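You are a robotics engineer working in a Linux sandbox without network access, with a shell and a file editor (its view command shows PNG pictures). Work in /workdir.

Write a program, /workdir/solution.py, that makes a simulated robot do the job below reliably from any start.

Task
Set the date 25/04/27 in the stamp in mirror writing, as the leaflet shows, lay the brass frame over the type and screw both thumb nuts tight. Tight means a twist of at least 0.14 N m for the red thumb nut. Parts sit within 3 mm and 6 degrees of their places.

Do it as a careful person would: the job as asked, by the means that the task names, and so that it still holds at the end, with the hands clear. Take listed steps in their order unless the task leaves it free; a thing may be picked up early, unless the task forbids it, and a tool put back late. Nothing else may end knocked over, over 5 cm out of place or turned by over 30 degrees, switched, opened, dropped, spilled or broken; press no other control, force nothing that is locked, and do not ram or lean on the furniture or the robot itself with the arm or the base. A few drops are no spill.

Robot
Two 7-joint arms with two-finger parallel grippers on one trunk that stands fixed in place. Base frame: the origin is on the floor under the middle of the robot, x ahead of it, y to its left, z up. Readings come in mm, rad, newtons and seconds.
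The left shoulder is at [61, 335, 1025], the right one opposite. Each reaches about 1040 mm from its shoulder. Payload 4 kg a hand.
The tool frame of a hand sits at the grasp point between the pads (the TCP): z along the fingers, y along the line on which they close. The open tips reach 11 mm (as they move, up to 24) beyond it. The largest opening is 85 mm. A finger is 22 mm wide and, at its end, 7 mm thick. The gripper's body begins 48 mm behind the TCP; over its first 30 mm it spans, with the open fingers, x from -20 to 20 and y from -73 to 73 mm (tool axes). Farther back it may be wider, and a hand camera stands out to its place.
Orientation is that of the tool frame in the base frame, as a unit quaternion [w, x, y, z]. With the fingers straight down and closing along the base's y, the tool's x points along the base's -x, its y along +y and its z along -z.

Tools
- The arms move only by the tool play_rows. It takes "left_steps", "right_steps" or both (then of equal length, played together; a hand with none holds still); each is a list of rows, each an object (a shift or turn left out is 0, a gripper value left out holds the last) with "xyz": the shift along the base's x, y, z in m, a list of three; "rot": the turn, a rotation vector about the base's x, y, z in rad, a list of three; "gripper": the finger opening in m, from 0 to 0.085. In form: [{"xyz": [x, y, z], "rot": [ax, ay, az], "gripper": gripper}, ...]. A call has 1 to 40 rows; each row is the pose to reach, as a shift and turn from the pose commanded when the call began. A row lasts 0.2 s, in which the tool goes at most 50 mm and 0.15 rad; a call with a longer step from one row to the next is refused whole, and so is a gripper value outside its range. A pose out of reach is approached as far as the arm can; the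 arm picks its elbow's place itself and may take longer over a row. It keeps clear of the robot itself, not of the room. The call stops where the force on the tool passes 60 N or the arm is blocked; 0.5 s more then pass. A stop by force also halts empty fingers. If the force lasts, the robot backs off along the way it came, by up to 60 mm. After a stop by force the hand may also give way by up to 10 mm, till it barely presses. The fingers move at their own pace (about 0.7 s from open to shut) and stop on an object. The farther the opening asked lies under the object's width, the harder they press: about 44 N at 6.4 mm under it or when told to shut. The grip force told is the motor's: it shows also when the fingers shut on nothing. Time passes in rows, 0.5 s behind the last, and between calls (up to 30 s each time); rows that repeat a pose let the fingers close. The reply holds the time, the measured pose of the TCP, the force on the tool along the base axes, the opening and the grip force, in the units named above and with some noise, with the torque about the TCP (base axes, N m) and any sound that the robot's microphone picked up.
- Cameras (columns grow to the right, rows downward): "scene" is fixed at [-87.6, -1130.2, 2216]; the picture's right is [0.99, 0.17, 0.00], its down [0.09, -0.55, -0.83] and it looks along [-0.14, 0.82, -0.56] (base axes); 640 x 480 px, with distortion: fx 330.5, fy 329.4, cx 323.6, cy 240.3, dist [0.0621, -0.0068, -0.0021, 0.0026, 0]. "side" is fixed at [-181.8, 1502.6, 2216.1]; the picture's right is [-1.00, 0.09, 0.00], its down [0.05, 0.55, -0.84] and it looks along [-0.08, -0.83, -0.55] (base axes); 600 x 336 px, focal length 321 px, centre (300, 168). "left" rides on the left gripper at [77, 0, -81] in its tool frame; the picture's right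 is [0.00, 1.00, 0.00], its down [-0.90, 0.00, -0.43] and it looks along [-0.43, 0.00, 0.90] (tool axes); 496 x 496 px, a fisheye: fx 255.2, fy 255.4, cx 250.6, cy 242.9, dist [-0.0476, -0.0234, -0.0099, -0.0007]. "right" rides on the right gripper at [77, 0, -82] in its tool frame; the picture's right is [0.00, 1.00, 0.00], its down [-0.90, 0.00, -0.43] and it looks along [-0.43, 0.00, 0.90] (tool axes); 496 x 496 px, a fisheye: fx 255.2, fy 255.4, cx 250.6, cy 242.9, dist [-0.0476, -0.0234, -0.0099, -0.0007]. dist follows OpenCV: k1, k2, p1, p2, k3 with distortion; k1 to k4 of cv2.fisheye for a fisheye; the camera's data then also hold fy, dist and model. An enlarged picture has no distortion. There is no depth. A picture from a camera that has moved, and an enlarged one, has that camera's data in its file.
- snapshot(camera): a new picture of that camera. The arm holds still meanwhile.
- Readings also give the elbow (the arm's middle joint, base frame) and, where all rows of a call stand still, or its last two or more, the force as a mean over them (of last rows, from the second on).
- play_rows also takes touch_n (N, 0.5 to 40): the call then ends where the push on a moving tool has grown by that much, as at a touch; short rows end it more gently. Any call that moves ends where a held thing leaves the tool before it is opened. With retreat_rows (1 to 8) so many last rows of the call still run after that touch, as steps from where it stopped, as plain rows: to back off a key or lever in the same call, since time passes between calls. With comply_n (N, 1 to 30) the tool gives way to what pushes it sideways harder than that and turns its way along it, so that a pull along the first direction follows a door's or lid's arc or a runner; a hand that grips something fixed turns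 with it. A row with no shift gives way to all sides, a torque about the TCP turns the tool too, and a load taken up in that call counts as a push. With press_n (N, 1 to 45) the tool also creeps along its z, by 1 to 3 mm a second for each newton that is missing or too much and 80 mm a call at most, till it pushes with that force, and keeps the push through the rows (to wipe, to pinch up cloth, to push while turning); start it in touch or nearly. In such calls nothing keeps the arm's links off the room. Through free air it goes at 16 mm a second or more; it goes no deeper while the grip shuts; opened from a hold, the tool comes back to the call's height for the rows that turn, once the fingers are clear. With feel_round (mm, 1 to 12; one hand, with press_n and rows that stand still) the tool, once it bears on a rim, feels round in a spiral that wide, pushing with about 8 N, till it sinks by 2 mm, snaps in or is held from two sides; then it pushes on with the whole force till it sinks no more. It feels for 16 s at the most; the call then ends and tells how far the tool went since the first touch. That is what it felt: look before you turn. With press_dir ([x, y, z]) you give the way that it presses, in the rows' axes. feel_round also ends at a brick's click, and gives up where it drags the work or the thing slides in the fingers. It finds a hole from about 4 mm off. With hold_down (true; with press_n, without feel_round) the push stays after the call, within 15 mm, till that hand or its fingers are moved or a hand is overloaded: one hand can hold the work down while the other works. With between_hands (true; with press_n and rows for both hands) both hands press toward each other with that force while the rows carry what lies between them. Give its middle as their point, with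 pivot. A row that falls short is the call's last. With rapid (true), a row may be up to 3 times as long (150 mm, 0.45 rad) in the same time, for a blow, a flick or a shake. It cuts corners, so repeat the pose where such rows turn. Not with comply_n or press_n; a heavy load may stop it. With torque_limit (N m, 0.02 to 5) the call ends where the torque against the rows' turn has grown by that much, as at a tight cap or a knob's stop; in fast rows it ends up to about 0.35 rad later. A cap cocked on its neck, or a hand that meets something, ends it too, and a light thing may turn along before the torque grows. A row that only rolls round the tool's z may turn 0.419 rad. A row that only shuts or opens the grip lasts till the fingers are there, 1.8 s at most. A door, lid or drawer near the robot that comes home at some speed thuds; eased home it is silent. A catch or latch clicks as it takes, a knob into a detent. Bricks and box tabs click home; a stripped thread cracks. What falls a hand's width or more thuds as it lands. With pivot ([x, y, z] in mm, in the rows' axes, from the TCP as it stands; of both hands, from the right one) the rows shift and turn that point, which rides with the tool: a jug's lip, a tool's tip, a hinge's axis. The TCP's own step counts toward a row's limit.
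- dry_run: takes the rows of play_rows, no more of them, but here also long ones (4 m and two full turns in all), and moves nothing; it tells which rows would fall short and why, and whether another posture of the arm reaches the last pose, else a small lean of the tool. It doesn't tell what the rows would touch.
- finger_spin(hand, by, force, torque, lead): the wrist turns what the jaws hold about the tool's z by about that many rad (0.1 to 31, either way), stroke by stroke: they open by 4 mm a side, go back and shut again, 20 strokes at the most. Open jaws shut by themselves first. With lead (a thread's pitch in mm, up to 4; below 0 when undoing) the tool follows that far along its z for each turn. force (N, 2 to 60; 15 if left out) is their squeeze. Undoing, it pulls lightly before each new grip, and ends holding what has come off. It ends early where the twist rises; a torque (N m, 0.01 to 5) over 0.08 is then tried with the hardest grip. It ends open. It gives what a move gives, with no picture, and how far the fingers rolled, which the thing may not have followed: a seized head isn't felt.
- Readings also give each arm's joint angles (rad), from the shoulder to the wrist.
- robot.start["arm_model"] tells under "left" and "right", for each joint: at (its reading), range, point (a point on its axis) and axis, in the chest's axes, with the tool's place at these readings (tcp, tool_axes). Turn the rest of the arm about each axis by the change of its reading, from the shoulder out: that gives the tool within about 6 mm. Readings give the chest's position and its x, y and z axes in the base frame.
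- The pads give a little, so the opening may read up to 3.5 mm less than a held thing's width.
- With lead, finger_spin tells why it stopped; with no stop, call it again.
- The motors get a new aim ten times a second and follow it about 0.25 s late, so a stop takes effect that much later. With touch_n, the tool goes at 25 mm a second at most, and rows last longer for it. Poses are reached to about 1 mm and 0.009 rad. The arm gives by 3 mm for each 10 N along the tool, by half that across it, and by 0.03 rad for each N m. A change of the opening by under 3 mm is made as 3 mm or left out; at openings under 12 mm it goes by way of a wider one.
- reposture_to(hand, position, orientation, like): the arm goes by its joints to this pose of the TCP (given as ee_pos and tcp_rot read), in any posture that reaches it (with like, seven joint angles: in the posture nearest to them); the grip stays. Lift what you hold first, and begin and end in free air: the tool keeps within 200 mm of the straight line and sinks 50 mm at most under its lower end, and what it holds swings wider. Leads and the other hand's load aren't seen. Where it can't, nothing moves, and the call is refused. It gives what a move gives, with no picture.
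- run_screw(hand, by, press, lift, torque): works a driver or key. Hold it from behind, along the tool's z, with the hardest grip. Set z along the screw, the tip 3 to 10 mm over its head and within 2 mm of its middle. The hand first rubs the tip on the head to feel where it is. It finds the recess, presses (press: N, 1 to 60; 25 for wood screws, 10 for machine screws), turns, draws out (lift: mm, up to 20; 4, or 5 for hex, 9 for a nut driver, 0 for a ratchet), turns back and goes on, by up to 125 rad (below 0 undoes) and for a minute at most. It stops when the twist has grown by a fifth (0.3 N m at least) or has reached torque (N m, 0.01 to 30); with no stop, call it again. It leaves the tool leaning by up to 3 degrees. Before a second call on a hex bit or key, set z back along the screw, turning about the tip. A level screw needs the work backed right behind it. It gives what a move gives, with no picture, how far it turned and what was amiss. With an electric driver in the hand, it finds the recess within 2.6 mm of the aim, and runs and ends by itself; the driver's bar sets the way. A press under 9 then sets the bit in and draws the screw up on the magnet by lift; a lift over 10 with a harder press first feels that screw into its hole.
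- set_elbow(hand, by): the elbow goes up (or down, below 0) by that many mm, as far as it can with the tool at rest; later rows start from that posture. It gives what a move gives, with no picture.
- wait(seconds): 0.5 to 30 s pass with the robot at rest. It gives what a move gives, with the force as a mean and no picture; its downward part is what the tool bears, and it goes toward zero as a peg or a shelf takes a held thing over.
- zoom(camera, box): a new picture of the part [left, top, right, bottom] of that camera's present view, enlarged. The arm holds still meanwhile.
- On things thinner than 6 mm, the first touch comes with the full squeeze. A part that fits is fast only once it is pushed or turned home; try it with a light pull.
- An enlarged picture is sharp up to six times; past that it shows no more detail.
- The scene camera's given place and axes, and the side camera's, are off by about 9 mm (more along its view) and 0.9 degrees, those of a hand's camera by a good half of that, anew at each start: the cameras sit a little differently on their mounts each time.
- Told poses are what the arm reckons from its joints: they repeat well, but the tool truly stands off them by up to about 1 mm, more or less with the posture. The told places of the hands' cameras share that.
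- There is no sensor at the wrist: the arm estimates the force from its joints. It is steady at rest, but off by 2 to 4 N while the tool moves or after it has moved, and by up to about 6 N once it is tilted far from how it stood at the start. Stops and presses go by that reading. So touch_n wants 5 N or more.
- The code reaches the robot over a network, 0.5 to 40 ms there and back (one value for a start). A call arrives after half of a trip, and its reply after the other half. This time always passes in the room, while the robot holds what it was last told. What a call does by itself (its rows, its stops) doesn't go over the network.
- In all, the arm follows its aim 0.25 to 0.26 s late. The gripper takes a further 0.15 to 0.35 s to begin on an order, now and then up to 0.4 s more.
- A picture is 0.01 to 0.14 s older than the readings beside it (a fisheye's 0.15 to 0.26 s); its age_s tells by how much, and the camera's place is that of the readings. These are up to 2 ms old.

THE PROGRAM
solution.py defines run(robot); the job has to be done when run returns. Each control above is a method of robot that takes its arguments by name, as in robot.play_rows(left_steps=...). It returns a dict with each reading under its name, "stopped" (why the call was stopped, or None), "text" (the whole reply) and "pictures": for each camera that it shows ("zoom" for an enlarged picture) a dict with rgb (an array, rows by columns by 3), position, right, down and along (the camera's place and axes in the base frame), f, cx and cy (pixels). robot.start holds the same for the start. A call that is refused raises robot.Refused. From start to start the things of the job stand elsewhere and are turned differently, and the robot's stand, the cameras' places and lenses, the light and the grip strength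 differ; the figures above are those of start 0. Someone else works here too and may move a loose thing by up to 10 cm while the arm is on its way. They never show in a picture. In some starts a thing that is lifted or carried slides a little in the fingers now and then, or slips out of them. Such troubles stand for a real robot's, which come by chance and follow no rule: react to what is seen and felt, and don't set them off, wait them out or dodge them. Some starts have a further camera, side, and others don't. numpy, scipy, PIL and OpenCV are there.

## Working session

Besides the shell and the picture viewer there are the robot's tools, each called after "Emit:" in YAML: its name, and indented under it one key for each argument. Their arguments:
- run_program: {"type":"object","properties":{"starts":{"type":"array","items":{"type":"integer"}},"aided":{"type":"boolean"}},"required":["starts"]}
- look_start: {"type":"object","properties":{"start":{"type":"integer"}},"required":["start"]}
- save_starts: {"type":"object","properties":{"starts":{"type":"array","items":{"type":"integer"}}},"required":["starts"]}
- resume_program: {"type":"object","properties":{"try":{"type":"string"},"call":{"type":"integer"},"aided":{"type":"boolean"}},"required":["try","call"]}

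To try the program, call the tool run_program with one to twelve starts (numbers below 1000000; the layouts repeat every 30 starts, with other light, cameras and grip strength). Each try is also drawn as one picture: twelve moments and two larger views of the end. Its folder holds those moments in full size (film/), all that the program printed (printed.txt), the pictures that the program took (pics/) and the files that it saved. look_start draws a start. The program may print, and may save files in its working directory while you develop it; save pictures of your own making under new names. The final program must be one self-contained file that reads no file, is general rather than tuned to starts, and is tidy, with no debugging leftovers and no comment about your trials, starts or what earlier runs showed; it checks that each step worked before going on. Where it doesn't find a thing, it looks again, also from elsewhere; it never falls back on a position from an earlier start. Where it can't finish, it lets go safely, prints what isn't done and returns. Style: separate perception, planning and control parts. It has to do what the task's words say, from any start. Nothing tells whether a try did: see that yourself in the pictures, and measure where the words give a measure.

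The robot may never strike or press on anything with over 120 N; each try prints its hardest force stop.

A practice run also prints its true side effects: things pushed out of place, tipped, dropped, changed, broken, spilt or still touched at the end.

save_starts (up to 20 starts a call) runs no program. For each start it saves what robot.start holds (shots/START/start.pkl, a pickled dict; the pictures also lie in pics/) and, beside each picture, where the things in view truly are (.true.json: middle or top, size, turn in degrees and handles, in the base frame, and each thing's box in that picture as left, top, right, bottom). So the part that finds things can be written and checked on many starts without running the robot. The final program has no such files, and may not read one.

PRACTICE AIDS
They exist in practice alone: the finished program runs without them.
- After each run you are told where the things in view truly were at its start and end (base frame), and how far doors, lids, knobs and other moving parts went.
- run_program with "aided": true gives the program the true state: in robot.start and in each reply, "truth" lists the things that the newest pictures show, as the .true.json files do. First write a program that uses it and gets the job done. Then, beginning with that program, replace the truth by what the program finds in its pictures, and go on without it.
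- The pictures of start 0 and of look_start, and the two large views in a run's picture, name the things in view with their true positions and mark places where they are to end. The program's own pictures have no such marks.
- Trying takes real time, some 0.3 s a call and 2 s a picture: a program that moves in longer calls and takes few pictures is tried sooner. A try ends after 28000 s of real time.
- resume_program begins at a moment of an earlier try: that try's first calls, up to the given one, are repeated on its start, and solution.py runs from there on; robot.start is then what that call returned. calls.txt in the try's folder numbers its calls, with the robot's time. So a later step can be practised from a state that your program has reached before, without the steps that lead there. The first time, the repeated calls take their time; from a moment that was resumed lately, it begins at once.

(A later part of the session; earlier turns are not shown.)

```bash
cd /workdir && cat exp/nutmiss.py; cat build.sh; ls runs | tail -12; tail -60 runs/039_start112/log.txt
```

```text
def RESUME(robot):
    global nut_gap
    T=robot.start['truth'];T=T['things'] if isinstance(T,dict) else T
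    x=round([t for t in T if t['name']=='date stamp holder'][0]['centre'][0])
    mode={696:'false',720:'false',607:'absent',416:'absent',631:'giveup',746:'giveup2'}[x];print('mode',mode)
    if mode=='false':
        real=nut_gap;n=[0]
        def nut_gap(v,s):
            n[0]+=1
            return None if n[0] in (1,3,6,8,14,17,20) else real(v,s)
    if mode=='absent':
        real=Job.put_nut_on;done=set()
        def put(self,end):
            if end in done: return real(self,end)
            done.add(end);self.nuts_on.add(end)
        Job.put_nut_on=put
    if mode.startswith('giveup'):
        def fail(self,*a): raise Trouble('forced')
        Job.set_aside=fail
        def ins(self,seat):
            self.hover(seat, TYPE_HEIGHT + 6, (-50, -24, -FACE_SEAT), (14, 24))
            if mode=='giveup2': self.go(shifted(self.arm.aim,self.bench.holder[:3,0]*90))
            raise Trouble('forced')
        Job.insert_type=ins
    _run(robot)
#!/bin/bash
# build.sh [experiment file]; FINAL=1 leaves out the logging tap
cd /workdir
cat src/[a-h]_*.py $1 > solution.py
[ -z "$FINAL" ] && cat src/z_devtap.py >> solution.py
python3 -c "import ast;ast.parse(open('/workdir/solution.py').read())"
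036_start118
036_start119
036_start120
036_start121
036_start122
036_start123
039_start100
039_start101
039_start112
039_start114
039_start115
039_start116
  #194 t=260.0 play_rows {'right_steps': 5} p=[528.1, -617.1, 835.7] F=[0.1, 1.6, -0.9] T=[-0.07, -0.13, 0.05] w=85.2 g=0.0 j=[-0.67, 0.78, -0.21, 1.41, 0.18, 0.96, 1.2] 
  #195 zoom {'camera': 'right', 'box': [237, 39, 356, 153]}
> examine []
  #196 t=262.8 play_rows {'right_steps': 5} p=[634.3, -593.1, 835.8] F=[-0.3, 0.8, -1.1] T=[-0.03, -0.23, 0.02] w=85.2 g=0.0 j=[-0.51, 0.96, -0.19, 1.02, 0.17, 1.18, 1.11] 
  #197 zoom {'camera': 'right', 'box': [102, 152, 218, 279]}
  #198 t=264.5 play_rows {'right_steps': 6} p=[542.0, -501.6, 836.2] F=[-0.3, 1.5, 0.4] T=[-0.34, -0.09, -0.16] w=85.2 g=0.0 j=[-0.47, 0.71, -0.2, 1.56, 0.18, 0.88, 0.98] 
  #199 zoom {'camera': 'right', 'box': [286, 142, 414, 274]}
  #200 t=266.0 play_rows {'right_steps': 5} p=[531.3, -603.5, 836.1] F=[-0.6, -0.1, 0.1] T=[0.11, -0.18, 0.0] w=85.2 g=0.1 j=[-0.64, 0.78, -0.21, 1.43, 0.18, 0.96, 1.17] 
  #201 zoom {'camera': 'right', 'box': [175, 23, 331, 156]}
!! Putting the nut right.
> move_stray [21.0]
  #202 t=272.2 play_rows {'right_steps': 9} p=[601.2, -528.9, 822.7] F=[-0.9, 0.4, -1.0] T=[-0.03, -0.19, -0.05] w=31.7 g=0.0 j=[-0.34, 0.8, -0.03, 1.42, 0.1, 0.85, 0.54] 
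  #203 t=274.3 play_rows {'right_steps': 8, 'touch_n': 14.0} p=[601.8, -531.9, 792.3] F=[1.0, 0.7, 1.8] T=[-0.01, 0.05, 0.25] w=31.7 g=0.1 j=[-0.34, 0.85, -0.03, 1.43, 0.11, 0.79, 0.54] 
  #204 t=275.4 play_rows {'right_steps': 1} p=[602.3, -531.4, 792.7] F=[0.7, 0.8, 0.6] T=[-0.02, -0.14, 0.26] w=21.1 g=34.9 j=[-0.34, 0.85, -0.03, 1.43, 0.1, 0.79, 0.54] 
> put_down []
> set_aside []
> set_down []
  #205 t=277.8 play_rows {'right_steps': 9} p=[551.7, -544.0, 788.9] F=[-7.8, 2.8, 22.6] T=[0.06, -0.23, 0.01] w=19.2 g=34.4 j=[-0.45, 0.82, -0.07, 1.5, 0.07, 0.82, 0.64] 
  #206 t=278.9 play_rows {'right_steps': 3} p=[554.2, -544.9, 784.6] F=[-6.8, 1.5, 32.9] T=[0.2, -0.07, 0.25] w=19.2 g=34.7 j=[-0.46, 0.83, -0.07, 1.51, 0.07, 0.8, 0.65] 
  #207 t=279.9 play_rows {'right_steps': 3} p=[554.4, -545.1, 784.1] F=[-6.7, 2.7, 45.2] T=[-0.03, -0.15, 0.22] w=19.2 g=35.2 j=[-0.46, 0.83, -0.08, 1.51, 0.07, 0.8, 0.65] 
!! Looking again: the arm did not get to its goal.
> put_down []
> set_aside []
> set_down []
  #208 t=281.1 play_rows {'right_steps': 3} p=[554.4, -545.0, 784.0] F=[-5.8, 2.8, 54.8] T=[0.14, -0.28, 0.21] w=19.2 g=34.7 j=[-0.46, 0.83, -0.07, 1.51, 0.07, 0.79, 0.65] 
  #209 t=281.9 play_rows {'right_steps': 3} p=[554.3, -545.5, 784.2] F=[-2.4, 2.1, 3.7] T=[-0.19, -0.17, 0.26] w=19.2 g=35.0 j=[-0.46, 0.83, -0.08, 1.51, 0.07, 0.79, 0.65] stops so far: 1, the hardest at 65 N stopped in row 2 (right hand): the force on the tool passed its limit at 65 N (the readings are from after the stop); the commanded pose is now the measured one
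!! Looking again: the arm was stopped: stopped in row 2 (right hand): the force on the tool passed its limit at 65 N (the readings are from after the stop); the commanded pose is now the measured one.
> put_down []
> set_aside []
> set_down []
  #210 t=283.0 play_rows {'right_steps': 3} p=[554.5, -545.5, 784.2] F=[-2.8, 0.7, 15.1] T=[0.21, -0.47, 0.15] w=19.2 g=34.8 j=[-0.46, 0.83, -0.08, 1.51, 0.07, 0.8, 0.65] stops so far: 1, the hardest at 65 N
  #211 t=284.1 play_rows {'right_steps': 3} p=[554.6, -545.4, 784.2] F=[-1.0, -1.0, 24.0] T=[0.32, -0.51, 0.06] w=19.2 g=34.9 j=[-0.46, 0.83, -0.07, 1.5, 0.07, 0.8, 0.65] stops so far: 1, the hardest at 65 N
  #212 t=285.2 play_rows {'right_steps': 3} p=[554.6, -545.4, 784.1] F=[-0.1, -0.6, 35.5] T=[0.33, -0.48, 0.04] w=19.2 g=34.6 j=[-0.46, 0.83, -0.07, 1.5, 0.07, 0.8, 0.65] stops so far: 1, the hardest at 65 N
!! Looking again: the arm did not get to its goal.
> put_down []
> set_aside []
> set_down []
  #213 t=286.3 play_rows {'right_steps': 3} p=[554.5, -545.4, 784.1] F=[0.9, -1.9, 46.9] T=[0.29, -0.42, 0.07] w=19.2 g=34.5 j=[-0.46, 0.83, -0.07, 1.5, 0.07, 0.8, 0.64] stops so far: 1, the hardest at 65 N
  #214 t=287.4 play_rows {'right_steps': 3} p=[554.5, -545.3, 784.0] F=[1.3, -1.4, 58.4] T=[0.45, -0.48, 0.03] w=19.2 g=34.7 j=[-0.46, 0.83, -0.07, 1.5, 0.07, 0.8, 0.64] stops so far: 1, the hardest at 65 N
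  #215 t=288.2 play_rows {'right_steps': 3} p=[554.3, -545.5, 784.2] F=[-3.4, 0.4, 4.7] T=[0.22, -0.34, 0.01] w=19.2 g=34.9 j=[-0.46, 0.83, -0.08, 1.51, 0.07, 0.8, 0.65] stops so far: 2, the hardest at 67 N stopped in row 2 (right hand): the force on the tool passed its limit at 67 N (the readings are from after the stop); the commanded pose is now the measured one
!! Looking again: the arm was stopped: stopped in row 2 (right hand): the force on the tool passed its limit at 67 N (the readings are from after the stop); the commanded pose is now the measured one.
> put_down []
> set_aside []
> set_down []
  #216 t=289.3 play_rows {'right_steps': 3} p=[554.4, -545.6, 784.2] F=[-3.4, 0.4, 16.8] T=[0.18, -0.4, -0.02] w=19.2 g=34.5 j=[-0.46, 0.83, -0.08, 1.5, 0.07, 0.8, 0.65] stops so far: 2, the hardest at 67 N
  #217 t=290.4 play_rows {'right_steps': 3} p=[554.4, -545.5, 784.1] F=[-1.1, -0.5, 25.4] T=[0.17, -0.43, -0.05] w=19.2 g=35.0 j=[-0.46, 0.83, -0.08, 1.5, 0.07, 0.8, 0.65] stops so far: 2, the hardest at 67 N
  #218 t=291.5 play_rows {'right_steps': 3} p=[554.4, -545.5, 784.1] F=[-0.9, 0.1, 37.2] T=[0.34, -0.52, -0.08] w=19.2 g=34.4 j=[-0.46, 0.83, -0.07, 1.5, 0.07, 0.8, 0.64] stops so far: 2, the hardest at 67 N
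> undone []
!! Stopped: the arm did not get to its goal. Not done: putting on both nuts, tightening the nuts.
> withdraw []
> put_down []
> set_aside []
> set_down []
  #219 t=292.6 play_rows {'right_steps': 3} p=[554.4, -545.5, 784.0] F=[-1.1, -0.3, 49.1] T=[0.28, -0.48, -0.1] w=19.2 g=34.4 j=[-0.46, 0.83, -0.07, 1.5, 0.07, 0.8, 0.64] stops so far: 2, the hardest at 67 N
  #220 t=293.6 play_rows {'right_steps': 3} p=[554.4, -545.6, 784.2] F=[-2.8, 1.1, 4.9] T=[0.19, -0.22, -0.13] w=19.2 g=34.8 j=[-0.46, 0.83, -0.08, 1.51, 0.07, 0.8, 0.65] stops so far: 3, the hardest at 67 N stopped in row 3 (right hand): the force on the tool passed its limit at 60 N (the readings are from after the stop); the commanded pose is now the measured one
> lower [0.0]
  #221 t=295.1 play_rows {'right_steps': 18, 'touch_n': 7.0} p=[554.4, -545.8, 783.8] F=[-1.0, -0.2, 2.6] T=[0.09, -0.23, -0.16] w=19.2 g=35.0 j=[-0.46, 0.83, -0.08, 1.51, 0.07, 0.8, 0.65] stops so far: 3, the hardest at 67 N stopped in row 5 (right hand): the force on the tool changed by as much as was asked; the commanded pose now lies on the row's line, as far along as the tool got
< lower 38.44831087815999
  #222 t=296.2 play_rows {'right_steps': 1} p=[555.4, -546.4, 784.4] F=[0.9, 0.3, 1.5] T=[0.1, -0.02, 0.0] w=31.2 g=0.0 j=[-0.46, 0.83, -0.07, 1.5, 0.08, 0.81, 0.64] stops so far: 3, the hardest at 67 N
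  #223 t=298.5 play_rows {'right_steps': 9} p=[538.1, -460.0, 931.2] F=[-0.1, 1.1, 0.3] T=[-0.13, 0.03, 0.0] w=31.2 g=0.1 j=[-0.41, 0.56, -0.23, 1.51, 0.14, 1.1, 0.93] stops so far: 3, the hardest at 67 N
```

```bash
cd /workdir && cat src/a_parts.py src/d_stray.py
```

```text
"""Sets a date in a stamp in mirror writing, lays the clamp frame on and tightens both thumb nuts.

The file has five parts: dimensions, perception, planning, control and the job's steps.
Lengths are in mm and angles in rad. A pose is a 4 x 4 matrix in the robot's base frame.
"""
from collections import Counter
from itertools import combinations, product

import cv2
import numpy as np
from scipy.spatial.transform import Rotation

# ======================================================================================
# Dimensions and geometry
# ======================================================================================

DATE = "25/04/27"
TABLE_HEIGHT = 720.0      # nominal; the height that counts is measured
MAT_HALF = (299.0, 168.0)     # the part of the green mat that lies free in front of the leaflet
BESIDE_MAT = 170.0        # the table goes on to the right of the mat

# Each part's origin is the middle of its top face, with x along its row or its length.
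HOLDER_HEIGHT, HOLDER_HALF = 33.6, (104.0, 22.0)
POCKET_PITCH, POCKET_HALF, POCKET_DEPTH = 18.0, (7.57, 12.03), 9.5
STUD_X, STUD_HEIGHT = 89.0, 17.45
TYPE_HEIGHT, STEM_HEIGHT, STEM_HALF, FOOT_HALF = 31.0, 19.0, (7.0, 8.5), (7.0, 11.5)
RACK_HALF, RACK_FLOOR = (118.0, 54.0), 8.0
FRAME_HALF, FRAME_THICKNESS, WINDOW_HALF = (104.0, 18.0), 5.0, (71.5, 9.5)
REST_HALF, REST_HEIGHT = (64.0, 25.0), 10.0
REST_BOXES = [((-64, -25, -10), (-56, 25, 0)), ((56, -25, -10), (64, 25, 0)), ((-56, -6, -10), (56, 6, -6))]
NUT_RADIUS, NUT_HEIGHT, THREAD_PITCH = 10.5, 12.0, 1.0
NUT_FLAT = np.pi / 4      # between the pads a nut behaves like an octagon

# Heights of the parts' top faces over the holder's, once they are in place.
FACE_SEAT = TYPE_HEIGHT - POCKET_DEPTH
FRAME_SEAT = FACE_SEAT - STEM_HEIGHT + FRAME_THICKNESS
NUT_SEAT = FRAME_SEAT + NUT_HEIGHT
THREAD_START = NUT_SEAT + 5.5

FULL_OPENING = 85.0
UP = np.array([0.0, 0.0, 1.0])
FINGERS_DOWN = np.diag([-1.0, 1.0, -1.0])


def tip_length(opening):
    """How far the finger tips reach beyond the TCP; they swing on 57.5 mm links."""
    return np.sqrt(57.5 ** 2 - (opening / 2 - 5.6) ** 2) - 33.0


def make_pose(position, rotation=np.eye(3)):
    pose = np.eye(4)
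    pose[:3, :3], pose[:3, 3] = rotation, position
    return pose


def turn(vector):
    return Rotation.from_rotvec(vector).as_matrix()


def turn_vector(rotation):
    return Rotation.from_matrix(rotation).as_rotvec()


def level_pose(position, yaw=0.0):
    return make_pose(position, turn(UP * yaw))


def nudge(delta):
    """The pose for a shift (first three values) and a turn (last three)."""
    return make_pose(delta[:3], turn(delta[3:]))


def difference(pose, other):
    """The nudge that takes `pose` to `other`, in the axes of `pose`."""
    between = np.linalg.inv(pose) @ other
    return np.r_[between[:3, 3], turn_vector(between[:3, :3])]


def shifted(pose, by):
    return make_pose(pose[:3, 3] + by, pose[:3, :3])


def at_height(pose, height):
    return shifted(pose, (height - pose[2, 3]) * UP)


def distance(pose, other):
    """The distance between two poses as seen from above."""
    return np.linalg.norm(pose[:2, 3] - other[:2, 3])


def transform(pose, points):
    return np.asarray(points, float) @ pose[:3, :3].T + pose[:3, 3]


def yaw_of(pose):
    return np.arctan2(pose[1, 0], pose[0, 0])


def tilt_of(pose):
    return np.arccos(np.clip(pose[2, 2], -1, 1))


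def wrap(angle, period=2 * np.pi):
    return (angle + period / 2) % period - period / 2


def heading(yaw):
    return np.array([np.cos(yaw), np.sin(yaw), 0.0])


def box_corners(low, high):
    return np.array([[x, y, z] for x in (low[0], high[0]) for y in (low[1], high[1])
                     for z in (low[2], high[2])], float)


def type_seat(index):
    """Mirror writing runs from right to left, so the first character lies at the holder's +x end."""
    return make_pose([(3.5 - index) * POCKET_PITCH, 0, FACE_SEAT])


def nut_seat(end, height=NUT_SEAT):
    return make_pose([end * STUD_X, 0, height])


class Trouble(Exception):
    """A step did not work out."""


# ======================================================================================
# Perception: parts that have fallen and may lie any way up
# ======================================================================================

class Body:
    """A part as it looks from any side: its edges, and spots that have its colour (1) or have not (-1).

    `turns` are the rotations to try in a search, `step` is the search's grain and `half` its field of view.
    `holds` are the ways to take the part, as (middle of the grip, closing direction, width).
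    """

    def __init__(self, colour, height, boxes, turns, step, half, holds):
        self.colour, self.middle, self.outline = colour, -height / 2 * UP, Outline(boxes)
        self.turns, self.step, self.half, self.holds = turns, step, half, holds
        self.spots, self.signs = np.zeros((0, 3)), np.zeros(0)

    def paint(self, sign, *groups):
        spots = np.vstack(groups)
        self.spots, self.signs = np.vstack([self.spots, spots]), np.r_[self.signs, np.full(len(spots), sign)]

    def block(self, low, high):
        for start, end in combinations(box_corners(low, high), 2):
            if np.count_nonzero(end - start) == 1:
                self.outline.line(start, end, int(np.linalg.norm(end - start) / 3))


def all_turns(spins):
    """Rotations that point a part's z every way, each with these spins about it."""
    return [turn(UP * yaw) @ turn([0, tilt, 0]) @ turn(UP * spin) for tilt in np.linspace(0, np.pi, 16)
            for yaw in np.linspace(0, 2 * np.pi, int(31 * np.sin(tilt)) + 1, endpoint=False) for spin in spins]


def ring(radius, height, count):
    return np.array([radius * heading(yaw) + height * UP for yaw in np.arange(count) * 2 * np.pi / count])


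def type_body():
    (a, b), foot, (x, y, z) = STEM_HALF, FOOT_HALF[1], np.eye(3)
    holds = [(-8 * z, y, 2 * b), (-11 * z, x, 2 * a), (-15 * z, z, TYPE_HEIGHT + 1),
             (-24 * z, y, 2 * foot), (-22 * z, x, 2 * a)]
    body = Body(wooden, TYPE_HEIGHT, FACE.boxes, all_turns(np.arange(12) * np.pi / 12), 1.0, (40, 40), holds)
    body.block((-a, -b, -STEM_HEIGHT), (a, b, 0))
    body.block((-a, -foot, -TYPE_HEIGHT), (a, foot, -STEM_HEIGHT))
    body.paint(1, box_corners((-a, -5, -14), (a, 5, -5)), box_corners((-4, -b, -14), (4, b, -5)),
               box_corners((-a, -7, -28), (a, 7, -22)), box_corners((-4, -foot, -28), (4, foot, -22)),
               ring(5.0, -TYPE_HEIGHT, 4))
    body.paint(-1, ring(3.0, 0, 4), ring(6.0, 0, 8))
    return body


def nut_body():
    holds = [(-NUT_HEIGHT / 2 * UP, heading(yaw), 2 * NUT_RADIUS) for yaw in np.arange(8) * np.pi / 8]
    body = Body(painted, NUT_HEIGHT, NUT.boxes, all_turns([0.0]), 0.7, (36, 36), holds)
    for radius, height, count in ((10.4, -0.5, 24), (10.4, 0.4 - NUT_HEIGHT, 24), (5.2, 0, 12), (3.3, 0, 8),
                                  (3.5, -NUT_HEIGHT, 8)):
        body.outline.circle((0, 0, height), radius, count)
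    body.paint(1, ring(8.0, 0, 8), ring(10.4, -3, 10), ring(10.4, -9, 10), ring(8.0, -NUT_HEIGHT, 8),
               ring(4.6, -NUT_HEIGHT, 12))
    body.paint(-1, ring(4.3, 0, 12))
    return body


def frame_body():
    """The frame's length lies near level and its heading is known roughly. It is taken across, or by one rail."""
    turns = [turn(UP * yaw) @ turn([0, pitch, 0]) @ turn([roll, 0, 0]) for yaw in np.linspace(-0.16, 0.16, 9)
             for pitch in np.linspace(-0.4, 0.4, 17) for roll in np.linspace(-1.2, 1.2, 13)]
    holds = [(np.array([x, y, -2.5]), np.array([0, 1, 0]), width) for x in (0, -25, 25)
             for y, width in ((0, 2 * FRAME_HALF[1]), (-13.75, 8.5), (13.75, 8.5))]
    body = Body(brassy, FRAME_THICKNESS, [], turns, 1.5, (125, 45), holds)
    body.outline.include(FRAME, np.eye(4))
    body.outline.rectangle((0, 0, 0.3 - FRAME_THICKNESS), (103.7, 17.75), (20, 4))
    body.paint(1, [(x, y, 0) for x in np.linspace(-96, 96, 16) for y in (-14, 14)])
    return body


TYPE_BODY, NUT_BODY, FRAME_BODY = type_body(), nut_body(), frame_body()


class Evidence:
    """One picture as maps of edges by their direction, and of colour, on a plane that faces the camera."""
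    DIRECTIONS = 12

    def __init__(self, view, body, centre, shifts):
        self.eye, self.body, self.centre = view.camera[:3, 3], body, centre
        self.plane = make_pose(centre, Rotation.align_vectors([self.eye - centre], [UP])[0].as_matrix())
        self.cells = np.rint(self.flatten(centre + shifts)).astype(int)
        self.span = np.abs(self.cells).max()
        half = (self.span + 2) * body.step + 1.4 * np.linalg.norm(body.outline.points - body.middle, axis=1).max()
        top = TopView([view], self.plane, (half, half), body.step)
        slopes = np.gradient(np.sqrt(top.rgb + 4), axis=(1, 0))
        across = [np.linalg.norm(slopes[0] * np.sin(angle) - slopes[1] * np.cos(angle), axis=2)
                  for angle in np.arange(self.DIRECTIONS) * np.pi / self.DIRECTIONS]
        edges = (np.array(across) - np.roll(across, self.DIRECTIONS // 2, axis=0)).clip(0)
        maps = [cv2.GaussianBlur(cv2.dilate(edge / (edge + 0.3), disc(1)), (0, 0), 0.8) - 0.3 for edge in edges]
        colour = body.colour(top.rgb) - 0.5
        maps = (np.array([*maps, colour, -colour]) * cv2.erode(top.seen.astype(np.uint8), disc(2))).astype(np.float32)
        self.windows = np.lib.stride_tricks.sliding_window_view(maps, (2 * self.span + 1,) * 2, axis=(1, 2))
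        self.corner = top.middle - self.span

    def flatten(self, points):
        """Where points appear on the plane, in pixels from its middle."""
        local = (points - self.centre) @ self.plane[:3, :3]
        return local[:, :2] / [self.body.step, -self.body.step] / (
            1 - local[:, 2:] / np.linalg.norm(self.eye - self.centre))

    def scores(self, pose):
        """How well the picture shows the part at this pose, moved by each of the shifts."""
        body, outline = self.body, self.body.outline
        points = transform(pose, np.vstack([outline.points, body.spots]))
        pixels, edges = self.flatten(points), len(outline.points)
        along = self.flatten(points[:edges] + outline.tangents @ pose[:3, :3].T) - pixels[:edges]
        layers = np.r_[np.rint(np.arctan2(along[:, 1], along[:, 0]) / np.pi * self.DIRECTIONS) % self.DIRECTIONS,
                       self.DIRECTIONS + (body.signs < 0)]
        seen = ~blocked(self.eye, points, pose, outline.boxes)
        columns, rows = np.rint(pixels[seen] + self.corner).astype(int).T
        total = self.windows[layers[seen].astype(int), rows, columns].sum(axis=0)
        return total[self.cells[:, 1] + self.span, self.cells[:, 0] + self.span]


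def colour_match(views, body, pose, solids=()):
    """How well each visible spot agrees with the pictures, from -1 to 1; first those of the part's colour."""
    agreement, signs, points = [], [], transform(pose, body.spots)
    for view in views:
        seen = view.sees(points, [*solids, (pose, body.outline.boxes)])
        columns, rows = np.rint(view.project(points[seen])).astype(int).T
        agreement.extend((2 * body.colour(view.rgb[rows, columns]) - 1) * body.signs[seen])
        signs.extend(body.signs[seen])
    return [np.array(agreement)[np.array(signs) == sign] for sign in (1, -1)]


def rough_poses(views, body, place, taken):
    """The likeliest few poses of a part whose middle lies near this place and away from those `taken`."""
    centre, axes = place[:3, 3], [np.arange(-reach, reach + 0.1, 1.5 * body.step) for reach in (21, 21, 15)]
    shifts = np.stack(np.meshgrid(*axes), axis=-1).reshape(-1, 3) @ place[:3, :3].T
    for other in taken:
        shifts = shifts[np.linalg.norm(centre + shifts - other, axis=1) > 12]
    evidence, guesses, chosen = [Evidence(view, body, centre, shifts) for view in views], [], []
    for rotation in place[:3, :3] @ body.turns:
        pose = make_pose(centre, rotation) @ make_pose(-body.middle)
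        scores = sum(one.scores(pose) for one in evidence)
        guesses.append((scores.max(), shifted(pose, shifts[scores.argmax()])))
    for _, pose in sorted(guesses, key=lambda guess: -guess[0]):
        if len(chosen) < 16 and all(np.linalg.norm(difference(pose, other) / np.repeat([6, 0.4], 3)) > 1
                                    for other in chosen):
            chosen.append(pose)
    return chosen


def find_body(views, body, place, solids, taken):
    """The poses, the likeliest first, at which the pictures show a part near this place, any way up."""
    found = []
    for guess in rough_poses(views, body, place, taken):
        fit = fit_pose(views, body.outline, guess, np.repeat([5, 0.3], 3), solids,
                       widths=np.array([1.6, 1.3, 1.0, 0.7, 0.5, 0.3, 0.3]) * max(1, body.step))
        own, other = colour_match(views, body, fit.pose, solids)
        if fit.quality > 0.45 and own.sum() > 0.25 * len(own) and (body is NUT_BODY or other.sum() >= 0):
            found.append((fit.count * (fit.quality - 0.4) + own.sum() + other.sum(), fit.pose))
    return [pose for merit, pose in sorted(found, key=lambda entry: -entry[0]) if merit > 70]
```

```bash
cd /workdir && cat src/e_plan.py
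```

```text
# ======================================================================================
# Planning
# ======================================================================================

UPPER_ARM, FOREARM, WRIST_TO_TCP = 421.0, 314.0, 309.5
ARM_REACH = 728.0         # shoulder to wrist, a little short of the stretched arm
ARM_TRAVEL = 475.0        # by this much the elbow can draw the wrist in from there
HAND_BOXES = [((-21, -73, -85), (21, 73, -42)), ((-45, -45, -360), (45, 45, -56)),      # body and wrist
              ((35, -25, -130), (105, 25, -62))]                                        # camera
TRAVEL_HEIGHT = 110.0     # of the TCP over the table; whatever is carried then clears everything
GRIP_LIFT = 30.0          # this much of the way to and from a grip is straight up and down
DRAG_LENGTH = 25.0
ROWS_PER_CALL, TURN_PER_ROW = 40, 0.14
FRAME_OPENING, NUT_OPENING, STROKE_OPENING = 45.0, 33.0, 27.0
LONG_SWING = 1.24         # the widest turn of the fingers round a nut that stays clear of the types


def shoulder_of(start, side):
    point = start["arm_model"][side]["point"]
    return np.array([point[0][0], point[0][1], point[1][2]]) + start["chest position"]


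def told_camera(picture):
    axes = np.array([picture["right"], picture["down"], picture["along"]], float).T
    return make_pose(picture["position"], Rotation.from_matrix(axes).as_matrix())


def zoom_box(lens, camera, points):
    pixels = project(lens, camera, points)
    middle = (pixels.min(axis=0) + pixels.max(axis=0)) / 2
    half = np.maximum(np.ptp(pixels, axis=0) / 2, 30)
    size = np.array(lens["rgb"].shape[1::-1])
    return [int(value) for value in np.r_[np.clip(middle - half, 0, size - 20), np.clip(middle + half, 20, size)]]


def raised(tool):
    return shifted(tool, GRIP_LIFT * UP)


def tool_pose(position, yaw, lean=(0.0, 0.0, 0.0)):
    """Fingers down, the camera looking along `yaw`, then turned by the rotation vector `lean`."""
    return make_pose(position, turn(lean) @ turn(UP * yaw) @ FINGERS_DOWN)


def yaw_and_lean(tool):
    axis = np.cross(-UP, tool[:3, 2])
    lean = axis * np.arctan2(np.linalg.norm(axis), -tool[2, 2]) / max(np.linalg.norm(axis), 1e-9)
    return yaw_of(turn(-lean) @ tool[:3, :3] @ FINGERS_DOWN), lean


def lean_of(tool):
    return np.pi - tilt_of(tool)


def bearing(shoulder, position):
    return np.arctan2(position[1] - shoulder[1], position[0] - shoulder[0])


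def winding_for(shoulder, position, yaw):
    """About how far the last joint is from the middle of its range with the tool at this yaw."""
    return wrap(yaw - bearing(shoulder, position) - np.pi)


def plan_leg(shoulder, here, there, winding, pace):
    """Poses along a straight line; the tool turns the way round that the last joint allows."""
    (yaw, lean), (end_yaw, end_lean) = yaw_and_lean(here), yaw_and_lean(there)
    start, end = here[:3, 3], there[:3, 3]
    winding += wrap(winding_for(shoulder, start, yaw) - winding)
    swing = wrap(bearing(shoulder, end) - bearing(shoulder, start))
    spin = wrap(end_yaw - yaw)
    if abs(winding + spin - swing) > max(np.pi, abs(winding) + 0.2):
        spin -= 2 * np.pi * np.sign(winding + spin - swing)
    count = int(np.ceil(max(np.linalg.norm(end - start) / pace,
                            (abs(spin) + np.linalg.norm(end_lean - lean)) / TURN_PER_ROW, 1)))
    poses = [tool_pose(start + (end - start) * share, yaw + spin * share, lean + (end_lean - lean) * share)
             for share in np.arange(1, count + 1) / count]
    return poses, winding + spin - swing


def split_path(start, poses):
    """Cuts a path into calls whose rows are few enough and turn less than half a turn."""
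    parts = [[]]
    for pose in poses:
        if len(parts[-1]) == ROWS_PER_CALL or np.linalg.norm(difference(start, pose)[3:]) > 2.9:
            start = parts[-1][-1]
            parts.append([])
        parts[-1].append(pose)
    return parts


def overreach(shoulder, tool):
    """By how much the wrist would lie beyond the arm's reach with the tool at this pose."""
    return np.linalg.norm(tool[:3, 3] - WRIST_TO_TCP * tool[:3, 2] - shoulder) - ARM_REACH


def elbow_for(shoulder, tool):
    """About where the arm puts its elbow: in one plane with the shoulder and the tool's axis."""
    arm = tool[:3, 3] - WRIST_TO_TCP * tool[:3, 2] - shoulder
    length, aside = np.linalg.norm(arm), np.cross(arm, np.cross(arm, tool[:3, 2]))
    along = min(UPPER_ARM, (UPPER_ARM ** 2 - FOREARM ** 2 + length ** 2) / (2 * length))
    return shoulder + along * arm / length + np.sqrt(UPPER_ARM ** 2 - along ** 2) * aside / np.linalg.norm(aside)


def within_reach(shoulder, tool, spare=12.0):
    """The pose, shifted toward the shoulder or away from it as far as the arm needs."""
    outward = 2.0 * heading(bearing(shoulder, tool[:3, 3]))
    for _ in range(200):
        beyond = overreach(shoulder, tool)
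        if -ARM_TRAVEL < beyond <= -spare:
            break
        tool = shifted(tool, -outward if beyond > -spare else outward)
    return tool


def box_distance(pose, half, points):
    """How far points lie outside a rectangle on the table; below 0 inside it."""
    beyond = np.abs(transform(np.linalg.inv(pose), points)[..., :2]) - half
    return np.linalg.norm(beyond.clip(0), axis=-1) + beyond.max(axis=-1).clip(None, 0)


def parking_path(shoulder, tool, mat):
    """Draws the idle hand in, then swings it outward until it is well clear of the mat."""
    start, yaw, path = bearing(shoulder, tool[:3, 3]), yaw_and_lean(tool)[0], []
    for swing in np.sign(shoulder[1]) * np.arange(0.0, 1.7, 0.2):
        position = shoulder + 300 * heading(start + swing) + 50 * UP
        path.append(tool_pose(position, yaw + swing))
        if box_distance(mat, MAT_HALF, position) > 370:
            break
    return path


def survey_poses(shoulder, mat, count):
    """Three places to look from; each further survey takes others."""
    aside, back = [(0, -60), (50, 0), (-50, -110)][count % 3]
    return [within_reach(shoulder, tool_pose(transform(mat, [x + aside, back, 210]), yaw_of(mat)))
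            for x in (-150, 40, 230)]


def look_pose(shoulder, part, back, height):
    """Over a part, with the camera looking along its x."""
    return within_reach(shoulder, tool_pose(transform(part, [back, 0, height]), yaw_of(part)))


def way_up(shoulder, tool, height):
    """Straight up to this height; at the edge of the arm's reach the last part draws in."""
    if tool[2, 3] > height - 3:
        return []
    top = within_reach(shoulder, at_height(tool, height), 3.0)
    return [top] if distance(top, tool) < 1 else [at_height(tool, min(height, tool[2, 3] + GRIP_LIFT)), top]


def travel_path(shoulder, here, there, height):
    """Up to the travel height, across, and down again."""
    if distance(here, there) < 6 and np.linalg.norm(difference(here, there)[3:]) < 0.15:
        return [there]
    return [*way_up(shoulder, here, height), *way_up(shoulder, there, height)[::-1], there]


def finger_pose(tips, yaw, width, lean=(0.0, 0.0, 0.0)):
    """The tool's pose that brings the finger tips to this point when they are `width` apart."""
    return tool_pose(tips, yaw, lean) @ make_pose(-tip_length(width) * UP)


def reachable_grip(shoulder, tips, yaw, width, rise=0.0):
    """A grip from above that leans outward no more than the reach needs; `rise` keeps a leaning finger up."""
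    outward = -heading(bearing(shoulder, tips) + np.pi / 2)
    for lean in np.arange(0.0, 0.5, 0.02):
        grip = finger_pose(tips + rise * lean * UP, yaw, width, lean * outward)
        if overreach(shoulder, raised(grip)) < -3:
            return grip
    raise Trouble("a part is out of reach")


def centred(held):
    """A part's pose in the hand once the flat pads have squared it up between them."""
    pitch = np.arctan2(held[0, 2], -held[2, 2])
    return make_pose(held[:3, 3] * [1, 0, 1], turn([0, -pitch, 0]) @ FINGERS_DOWN)


def gap_to(pose, boxes, points):
    """The least distance between these points and the boxes; below 0 if a point lies inside."""
    local = transform(np.linalg.inv(pose), points)
    return min(np.maximum(np.array(low) - local, local - high).max(axis=1).min() for low, high in boxes)


def hand_gap(tool, opening, points):
    return gap_to(tool, finger_boxes(opening) + HAND_BOXES, points)


def hand_height(tool, opening):
    """The height of the hand's lowest point, less a margin that is wider for its body than for its fingers."""
    boxes, up = np.array(finger_boxes(opening)[::3] + HAND_BOXES), tool[2, :3]
    return tool[2, 3] + (np.minimum(boxes[:, 0] * up, boxes[:, 1] * up).sum(axis=1) - [1.8, 1.8, 8, 8, 8]).min()


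def ways_down(body, held, width, table):
    """How a held part can be set on the table, as (cost, its pose over the origin), the best first.

    The hand leans so that the part comes down the right way up, or as near to that as it can.
    """
    axis, ways = held[:3, 2] if abs(held[1, 2]) < 0.5 else held[:3, 0], []
    for quarter in range(4):
        up = turn([0, quarter * np.pi / 2, 0]) @ axis
        lean, uprightness = np.arctan2(up[0], -up[2]), up @ held[:3, 2]
        for short in (0.0, 0.1, 0.2) if abs(lean) < 1.4 else ():
            part = make_pose([0, 0, 0], turn([0, lean - np.sign(lean) * short, 0]) @ FINGERS_DOWN @ held[:3, :3])
            part = at_height(part, table - transform(part, body.outline.points)[:, 2].min())
            fall = max(0.0, table - hand_height(part @ np.linalg.inv(held), width))
            if fall < 5:
                ways.append((7 * (1 - uprightness) + 8 * short + abs(lean) + 0.4 * fall, shifted(part, fall * UP)))
    return sorted(ways, key=lambda way: way[0])


def stray_grips(body, pose, table):
    """All grips that stay clear of the table, as (cost, tool's pose, the part's pose in the hand, width)."""
    grips = []
    for (middle, across, width), side, pitch in product(body.holds, (1, -1), np.arange(36) * np.pi / 18):
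        along = UP if abs(across[2]) < 0.5 else np.array([1.0, 0, 0])
        axes = np.column_stack([np.cross(side * across, along), side * across, along]) @ turn([0, pitch, 0])
        if pose[2, :3] @ axes[:, 2] > -0.4:
            continue
        for aside, depth in product((0, -4, 4, -8, 8), (7, 5, 3, 1.5, 0, -1.5)):
            offset = make_pose([aside, 0, depth - tip_length(width)])
            square = make_pose(middle, axes) @ offset
            tools = [(roll, pose @ make_pose(middle, axes @ turn([roll, 0, 0])) @ offset) for roll in (0, 0.25, -0.25)]
            tools = [(roll, tool) for roll, tool in tools if hand_height(tool, width) > table]
            if tools and hand_gap(square, width + 4, body.outline.points) > 1.5:
                held = np.linalg.inv(square)
                looseness = 0.1 * abs(aside) + 0.04 * (depth - 7) ** 2 + 50 / width
                grips += [(cost + looseness + lean_of(tool) + 8 * abs(roll), tool, held, width)
                          for cost, _ in ways_down(body, held, width, table)[:1] for roll, tool in tools]
    return sorted(grips, key=lambda grip: grip[0])


def next_grips(body, part):
    """The grips that a part at this pose will want next: a leaning one to right it, else a type's usual ones."""
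    middle = transform(part, body.middle)
    if tilt_of(part) < 1.0:
        return [finger_pose(middle, yaw_of(part) + spin, 20.0) for spin in (0, np.pi) if body is TYPE_BODY]
    axis, lean = (2, 1.0) if tilt_of(part) < 2.2 else (1, 0.5)
    yaw = np.arctan2(part[1, axis], part[0, axis])
    return [finger_pose(middle, yaw, 20.0, lean * heading(yaw + np.pi / 2))]


def surface_points(solids):
    """Points on the tops and sides of these solids."""
    points = []
    for pose, boxes in solids:
        for low, high in boxes:
            axes = [np.linspace(start, end, int((end - start) / 4) + 2) for start, end in zip(low, high)]
            grid = np.stack(np.meshgrid(*axes, indexing="ij"), axis=-1)
            faces = grid[[0, -1]], grid[:, [0, -1]], grid[:, :, -1]
            points += [transform(pose, face.reshape(-1, 3)) for face in faces]
    return np.vstack(points)


def grid_points(pose, half, step):
    axes = [np.linspace(-extent, extent, int(2 * extent / step) + 2) for extent in half]
    return transform(pose, np.stack(np.meshgrid(*axes, [0.0]), axis=-1).reshape(-1, 3))


def angles(start, end):
    return np.linspace(start, end, int(abs(end - start) / TURN_PER_ROW) + 2)


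def stroke_pose(stud, yaw, angle, press=0.0):
    """Finger tips round a nut, set off away from the types so that they can swing. `stud` has x outward."""
    tips = stud[:3, 3] + 4.0 * heading(yaw_of(stud) + angle) + (NUT_SEAT - 6.5 - press) * UP
    return finger_pose(tips, yaw + angle, 2 * NUT_RADIUS)


class Bench:
    """Where the things on the table are, and where that leaves room."""

    def __init__(self, mat, shoulder):
        self.mat, self.shoulder = mat, shoulder
        self.holder = self.rack = self.frame = self.rest = None
        self.nuts = []          # the loose ones
        self.types = []         # (character, pose) of the loose ones
        self.grips_tried = []   # on parts that have fallen

    @property
    def table(self):
        return self.mat[2, 3]

    def stud(self, end):
        """The foot of the stud at this end of the holder, with x pointing outward."""
        return self.holder @ level_pose([end * STUD_X, 0, 0], 0.0 if end > 0 else np.pi)

    def blocks(self, without=(), laden=True):
        """Each thing as blocks: (pose of the top face, half sizes). Holder and rack count as full if `laden`."""
        things = [(self.holder, HOLDER_HEIGHT, HOLDER_HALF), (self.rack, RACK_FLOOR + 4, RACK_HALF),
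                  (self.frame, REST_HEIGHT + FRAME_THICKNESS, FRAME_HALF), (self.rest, REST_HEIGHT, REST_HALF),
                  *((nut, NUT_HEIGHT, (NUT_RADIUS, NUT_RADIUS)) for nut in self.nuts)]
        if laden:
            things += [(self.holder, HOLDER_HEIGHT + THREAD_START, (100, 11)),
                       (self.rack, RACK_FLOOR + TYPE_HEIGHT, (102, 37)),
                       *((pose, TYPE_HEIGHT, FOOT_HALF) for _, pose in self.types)]
        return [(at_height(pose, self.table + height), half) for pose, height, half in things
                if pose is not None and not any(pose is other for other in without)]

    def solids(self, stamp):
        """The things in detail, as (pose, boxes); `stamp` is the outline of the holder with what is on it."""
        solids = [(pose, [((-a, -b, self.table - pose[2, 3]), (a, b, 0))])
                  for pose, (a, b) in self.blocks([self.rest], laden=False)]
        if self.rest is not None:
            solids.append((at_height(self.rest, self.table + REST_HEIGHT), REST_BOXES))
        return [*solids, (self.holder, stamp.boxes), *((pose, FACE.boxes) for _, pose in self.types)]

    def admits(self, body, pose, stamp):
        """Whether a part can lie at this pose without being sunk into the table or into something on it."""
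        floors = [(self.mat, 0.0, (2000, 2000)), (self.rack, RACK_FLOOR, RACK_HALF),
                  (self.holder, HOLDER_HEIGHT - POCKET_DEPTH, HOLDER_HALF)]
        firm = [(at_height(place, self.table + height), [((3 - a, 3 - b, -100), (a - 3, b - 3, 0))])
                for place, height, (a, b) in floors if place is not None]
        firm += [(self.holder, stamp.boxes), *((place, FACE.boxes) for _, place in self.types)]
        return all(gap_to(place, boxes, transform(pose, body.spots)) > -3.5 for place, boxes in firm)

    def leaflets(self):
        """Points on the sloping stands of the leaflets behind the mat."""
        x, z = np.meshgrid(np.arange(-300.0, 560.0, 12.0), np.arange(0.0, 270.0, 12.0))
        y = MAT_HALF[1] - 10 + z * np.where(x < 110, 0.5, 0.2)
        return transform(self.mat, np.stack([x, y, z], axis=-1).reshape(-1, 3))

    def obstacles(self, without=()):
        return np.vstack([self.leaflets(), *(grid_points(pose, half, 5.0) for pose, half in self.blocks(without))])

    def room(self, points, without=()):
        """How far each point is from the nearest thing or edge of the working area."""
        area = self.mat @ make_pose([BESIDE_MAT / 4, -10, 0]), (MAT_HALF[0] + BESIDE_MAT / 4, MAT_HALF[1] - 5)
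        return np.min([-box_distance(*area, points),
                       *(box_distance(pose, half, points) for pose, half in self.blocks(without))], axis=0)

    def spare(self, places, yaw):
        """For a holder at each of these places: the margin by which an upright hand reaches both studs.

        Nearness to the leaflets counts like a lack of reach.
        """
        ends = np.array([places + side * (STUD_X + 4) * heading(yaw) for side in (-1, 1)])
        wrists = ends * [1, 1, 0] + (self.table + 100 + WRIST_TO_TCP) * UP
        return np.minimum(ARM_REACH - np.linalg.norm(wrists - self.shoulder, axis=-1),
                          MAT_HALF[1] - 30 - transform(np.linalg.inv(self.mat), ends)[..., 1]).min(axis=0)

    def holder_workable(self):
        return self.spare(self.holder[:3, 3], yaw_of(self.holder)) > 0

    def holder_spot(self):
        """The best workable place near the holder, and the nuts that lie in the way of it."""
        grid, options = grid_points(at_height(self.mat, self.holder[2, 3]), MAT_HALF, 4.0), []
        for spin in np.arange(-1.5, 1.55, 0.1):
            yaw = yaw_of(self.holder) + spin
            places = grid[self.spare(grid, yaw) > 2]
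            places = places[self.room(places, [self.holder, *self.nuts]) > HOLDER_HALF[1] + 5]
            if abs(wrap(yaw - yaw_of(self.mat))) > 1.35 or not len(places):
                continue
            rim = places[:, None] + grid_points(level_pose([0, 0, 0], yaw), HOLDER_HALF, 15.0)
            room = self.room(rim, [self.holder, *self.nuts]).min(axis=1)
            if self.frame is not None:      # the fingers need room to take the frame by its middle
                room = np.minimum(room, box_distance(self.frame, (20, 36), rim).min(axis=1))
            in_way = [box_distance(level_pose(nut[:3, 3], yaw), HOLDER_HALF, places) < NUT_RADIUS + 12
                      for nut in self.nuts]
            cost = (np.linalg.norm(places - self.holder[:3, 3], axis=1) + 120 * abs(spin) + 90 * sum(in_way)
                    + 20 * (10 - self.spare(places, yaw)).clip(0) + 20 * (16 - room).clip(0))
            best = np.where(room > 6, cost, np.inf).argmin()
            if room[best] > 6:
                options.append((cost[best], level_pose(places[best], yaw),
                                [nut for nut, hit in zip(self.nuts, in_way) if hit[best]]))
        if not options:
            raise Trouble("there is no free place for the holder within reach")
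        return min(options, key=lambda option: option[0])[1:]

    def lift_between(self, start, end):
        """How high the holder must be carried from one pose to the other."""
        way = difference(start, end)
        swept = np.vstack([grid_points(start @ nudge(share * way), HOLDER_HALF, 11.0)
                           for share in np.linspace(0, 1, 12)])
        return 12 + max([0.0] + [pose[2, 3] - self.table for pose, half in self.blocks([self.holder])
                                 if box_distance(pose, half, swept).min() < 6])

    def nut_grip(self, nut, upright=False):
        """The grip on a nut that leaves most room round the hand. Leaning keeps the pads upright."""
        obstacles, options = self.obstacles([nut]), []
        for lean in (0.0,) if upright else (0.0, 0.1, -0.1, 0.2, -0.2, 0.3, -0.3, 0.4, -0.4, 0.5, -0.5):
            for yaw in yaw_of(self.mat) + np.arange(0, 2 * np.pi, np.pi / 12):
                tips = nut[:3, 3] + (9 * abs(lean) - 10.5) * UP
                grip = finger_pose(tips, yaw, 2 * NUT_RADIUS, lean * heading(yaw + np.pi / 2))
                winding = abs(winding_for(self.shoulder, tips, yaw))
                if winding < 2.4 and overreach(self.shoulder, raised(grip)) < -4:
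                    gap = min(hand_gap(shifted(grip, lift * UP), NUT_OPENING, obstacles) for lift in (0, 60))
                    options.append((min(gap, 7) - 3 * abs(lean) - 0.3 * winding, gap, grip))
        _, gap, grip = max(options, key=lambda option: option[0], default=(0, -1, None))
        return grip if gap > 0 else None

    def comfortable(self, tool):
        """Whether the arm takes this pose well within its joints' ranges and clear of what is beside the table."""
        wrist = tool[:3, 3] - WRIST_TO_TCP * tool[:3, 2]
        arm = (wrist - self.shoulder) @ tool[:3, :3]
        (x, y, z), elbow = transform(np.linalg.inv(self.mat), [wrist, elbow_for(self.shoulder, tool)])
        return (-ARM_TRAVEL < overreach(self.shoulder, tool) and overreach(self.shoulder, raised(tool)) < -4
                and abs(np.arctan2(arm[1], arm[0])) < 2.5 and 0.9 < np.arccos(arm[2] / np.linalg.norm(arm)) < 1.9
                and elbow[0] > 35 - MAT_HALF[0]
                and (z > 280 or -MAT_HALF[0] - 40 < x < MAT_HALF[0] + BESIDE_MAT and y > -MAT_HALF[1] - 40))

    def hand_room(self, tools, opening, obstacles):
        """The least gap round the hand at these poses, as far as it matters."""
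        if not all(self.comfortable(tool) for tool in tools):
            return -50.0
        return min([5.0] + [hand_gap(tool, opening, obstacles) for tool in tools])

    def free_place(self, body, part, held, opening, keep_free=()):
        """The nearest pose to `part` within easy reach, with room round it, the hand and the next grip; or None."""
        spots, spins = grid_points(at_height(self.mat, part[2, 3]), MAT_HALF, 10.0), np.arange(-6, 6) * np.pi / 6
        room = np.min([self.room(spots), *(box_distance(*area, spots) for area in keep_free)], axis=0)
        beyond = np.linalg.norm((spots - self.shoulder)[:, :2], axis=1) - ARM_REACH + 25
        wanted = 25 + np.linalg.norm(transform(part, body.outline.points)[:, :2] - part[:2, 3], axis=1).max()
        cost = np.linalg.norm(spots - part[:3, 3], axis=1) + 30 * ((wanted - room).clip(0) + beyond.clip(0))
        obstacles, best = self.obstacles(), (0.0, None)
        for index in np.argsort(cost[:, None] + 150 * np.abs(spins), axis=None)[:5000]:
            place = make_pose(spots[index // len(spins)], turn(UP * spins[index % len(spins)]) @ part[:3, :3])
            merit = self.hand_room([place @ np.linalg.inv(held)], opening, obstacles)
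            if merit == 5:
                merit += (50 + self.hand_room(next_grips(body, place), 30.0, obstacles)) / 55
            best = max(best, (merit, place), key=lambda entry: entry[0])
            if merit == 6:
                break
        return best[1]

    def stray_grip(self, body, pose, solids):
        """The best untried grip on a fallen part, as (tool's pose, the part's pose in the hand, width); or None."""
        obstacles, best = np.vstack([self.leaflets(), surface_points(solids)]), (np.inf, None)
        for cost, tool, held, width in stray_grips(body, pose, self.table):
            if cost - 10 > best[0]:
                break
            if self.comfortable(tool) and all(np.linalg.norm(difference(tool, other) / np.repeat([3, 0.15], 3)) > 1
                                              for other in self.grips_tried):
                gap = min(self.hand_room([tool], width, obstacles),
                          self.hand_room([tool, tool @ make_pose(-GRIP_LIFT * UP)], width + 10, obstacles))
                if gap > -1 and cost - 2 * gap < best[0]:
                    best = (cost - 2 * gap, (tool, held, width))
        if best[1] is not None:
            self.grips_tried.append(best[1][0])
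        return best[1]

    def stray_drag(self, body, pose, solids):
        """How shut fingers on its top can draw a hemmed-in part into the open, as (tool's pose, shift)."""
        obstacles, points = np.vstack([self.leaflets(), surface_points(solids)]), transform(pose, body.outline.points)
        top, yaws = points[points[:, 2] > points[:, 2].max() - 1.5].mean(axis=0), np.arange(24) * np.pi / 12
        ways = sorted((DRAG_LENGTH * heading(yaw) for yaw in yaws),
                      key=lambda way: -self.room(np.vstack([points + way / 3, points + way])).mean())
        for way, ahead, yaw in product(ways[:6], (0.0, 0.1, 0.2, 0.3, 0.4), yaws):
            tool = reachable_grip(self.shoulder, top + ahead * way - 6 * UP, yaw, 0.0)
            if self.hand_room([tool, raised(tool), shifted(tool, way)], 0.0, obstacles) > 0.5:
                return tool, way
        raise Trouble("there is no room to take the fallen part")

    def frame_grip(self, pose):
        tips = [*pose[:2, 3], max(pose[2, 3] - 12, self.table + 1)]
        return reachable_grip(self.shoulder, np.array(tips), yaw_of(pose), 2 * FRAME_HALF[1], rise=18.0)

    def in_order(self, body, pose, solids):
        """Whether a part stands the right way up where it can be taken in the usual way."""
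        height, level = pose[2, 3] + 2 * body.middle[2] - self.table, tilt_of(pose) < 0.1
        if body is FRAME_BODY:
            return (tilt_of(pose) < 0.03 and height < REST_HEIGHT + 2
                    and hand_gap(self.frame_grip(pose), FRAME_OPENING, surface_points(solids)) > -1)
        if body is TYPE_BODY and self.rack is not None and box_distance(self.rack, RACK_HALF, pose[:3, 3]) < 0:
            return level and abs(height - RACK_FLOOR) < 2
        return (level and abs(height) < 3 and self.room(pose[:3, 3]) > 25
                and self.hand_room(next_grips(body, pose), 30.0, self.obstacles()) > 2)

    def close_poses(self, place):
        """Three poses from which the hand's camera sees a place from different sides."""
        x, y, _ = transform(np.linalg.inv(self.mat), place[:3, 3])
        spots = [(x + back, min(y, 45) + aside, 115) for back, aside in ((20, 65), (20, -65), (100, 0))]
        return [within_reach(self.shoulder, tool_pose(spot, yaw_of(self.mat))) for spot in transform(self.mat, spots)]

    def hiding_places(self, body, near):
        """Where a fallen part hardly shows from afar: on the holder, behind it, and a type on the rack."""
        behind = 42 * np.sign(self.holder[:3, 1] @ self.mat[:3, 1])
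        places = [self.holder @ make_pose([x, y, z]) for y, z in ((0, 16), (behind, 10 - HOLDER_HEIGHT))
                  for x in ((0, -40, 40) if body is FRAME_BODY else np.linspace(-90, 90, 6))]
        if body is TYPE_BODY and self.rack is not None:
            places += [self.rack @ make_pose([x, y, 15]) for x in np.linspace(-102, 102, 6) for y in (-40, 0, 40)]
        return sorted(places, key=lambda place: distance(place, near))

    def stroke_yaw(self, end):
        """The tool's yaw for a nut: along the row, with the camera on the side that has room."""
        obstacles, stud = self.obstacles([self.holder]), self.stud(end)

        def merit(yaw):
            gap = min(hand_gap(stroke_pose(stud, yaw, angle), STROKE_OPENING, obstacles)
                      for angle in (-LONG_SWING / 2, LONG_SWING / 2))
            return min(gap, 15) - 30 * max(0.0, abs(winding_for(self.shoulder, stud[:3, 3], yaw)) - 2.0)

        return max((yaw_of(stud) + np.pi, yaw_of(stud)), key=merit)
```

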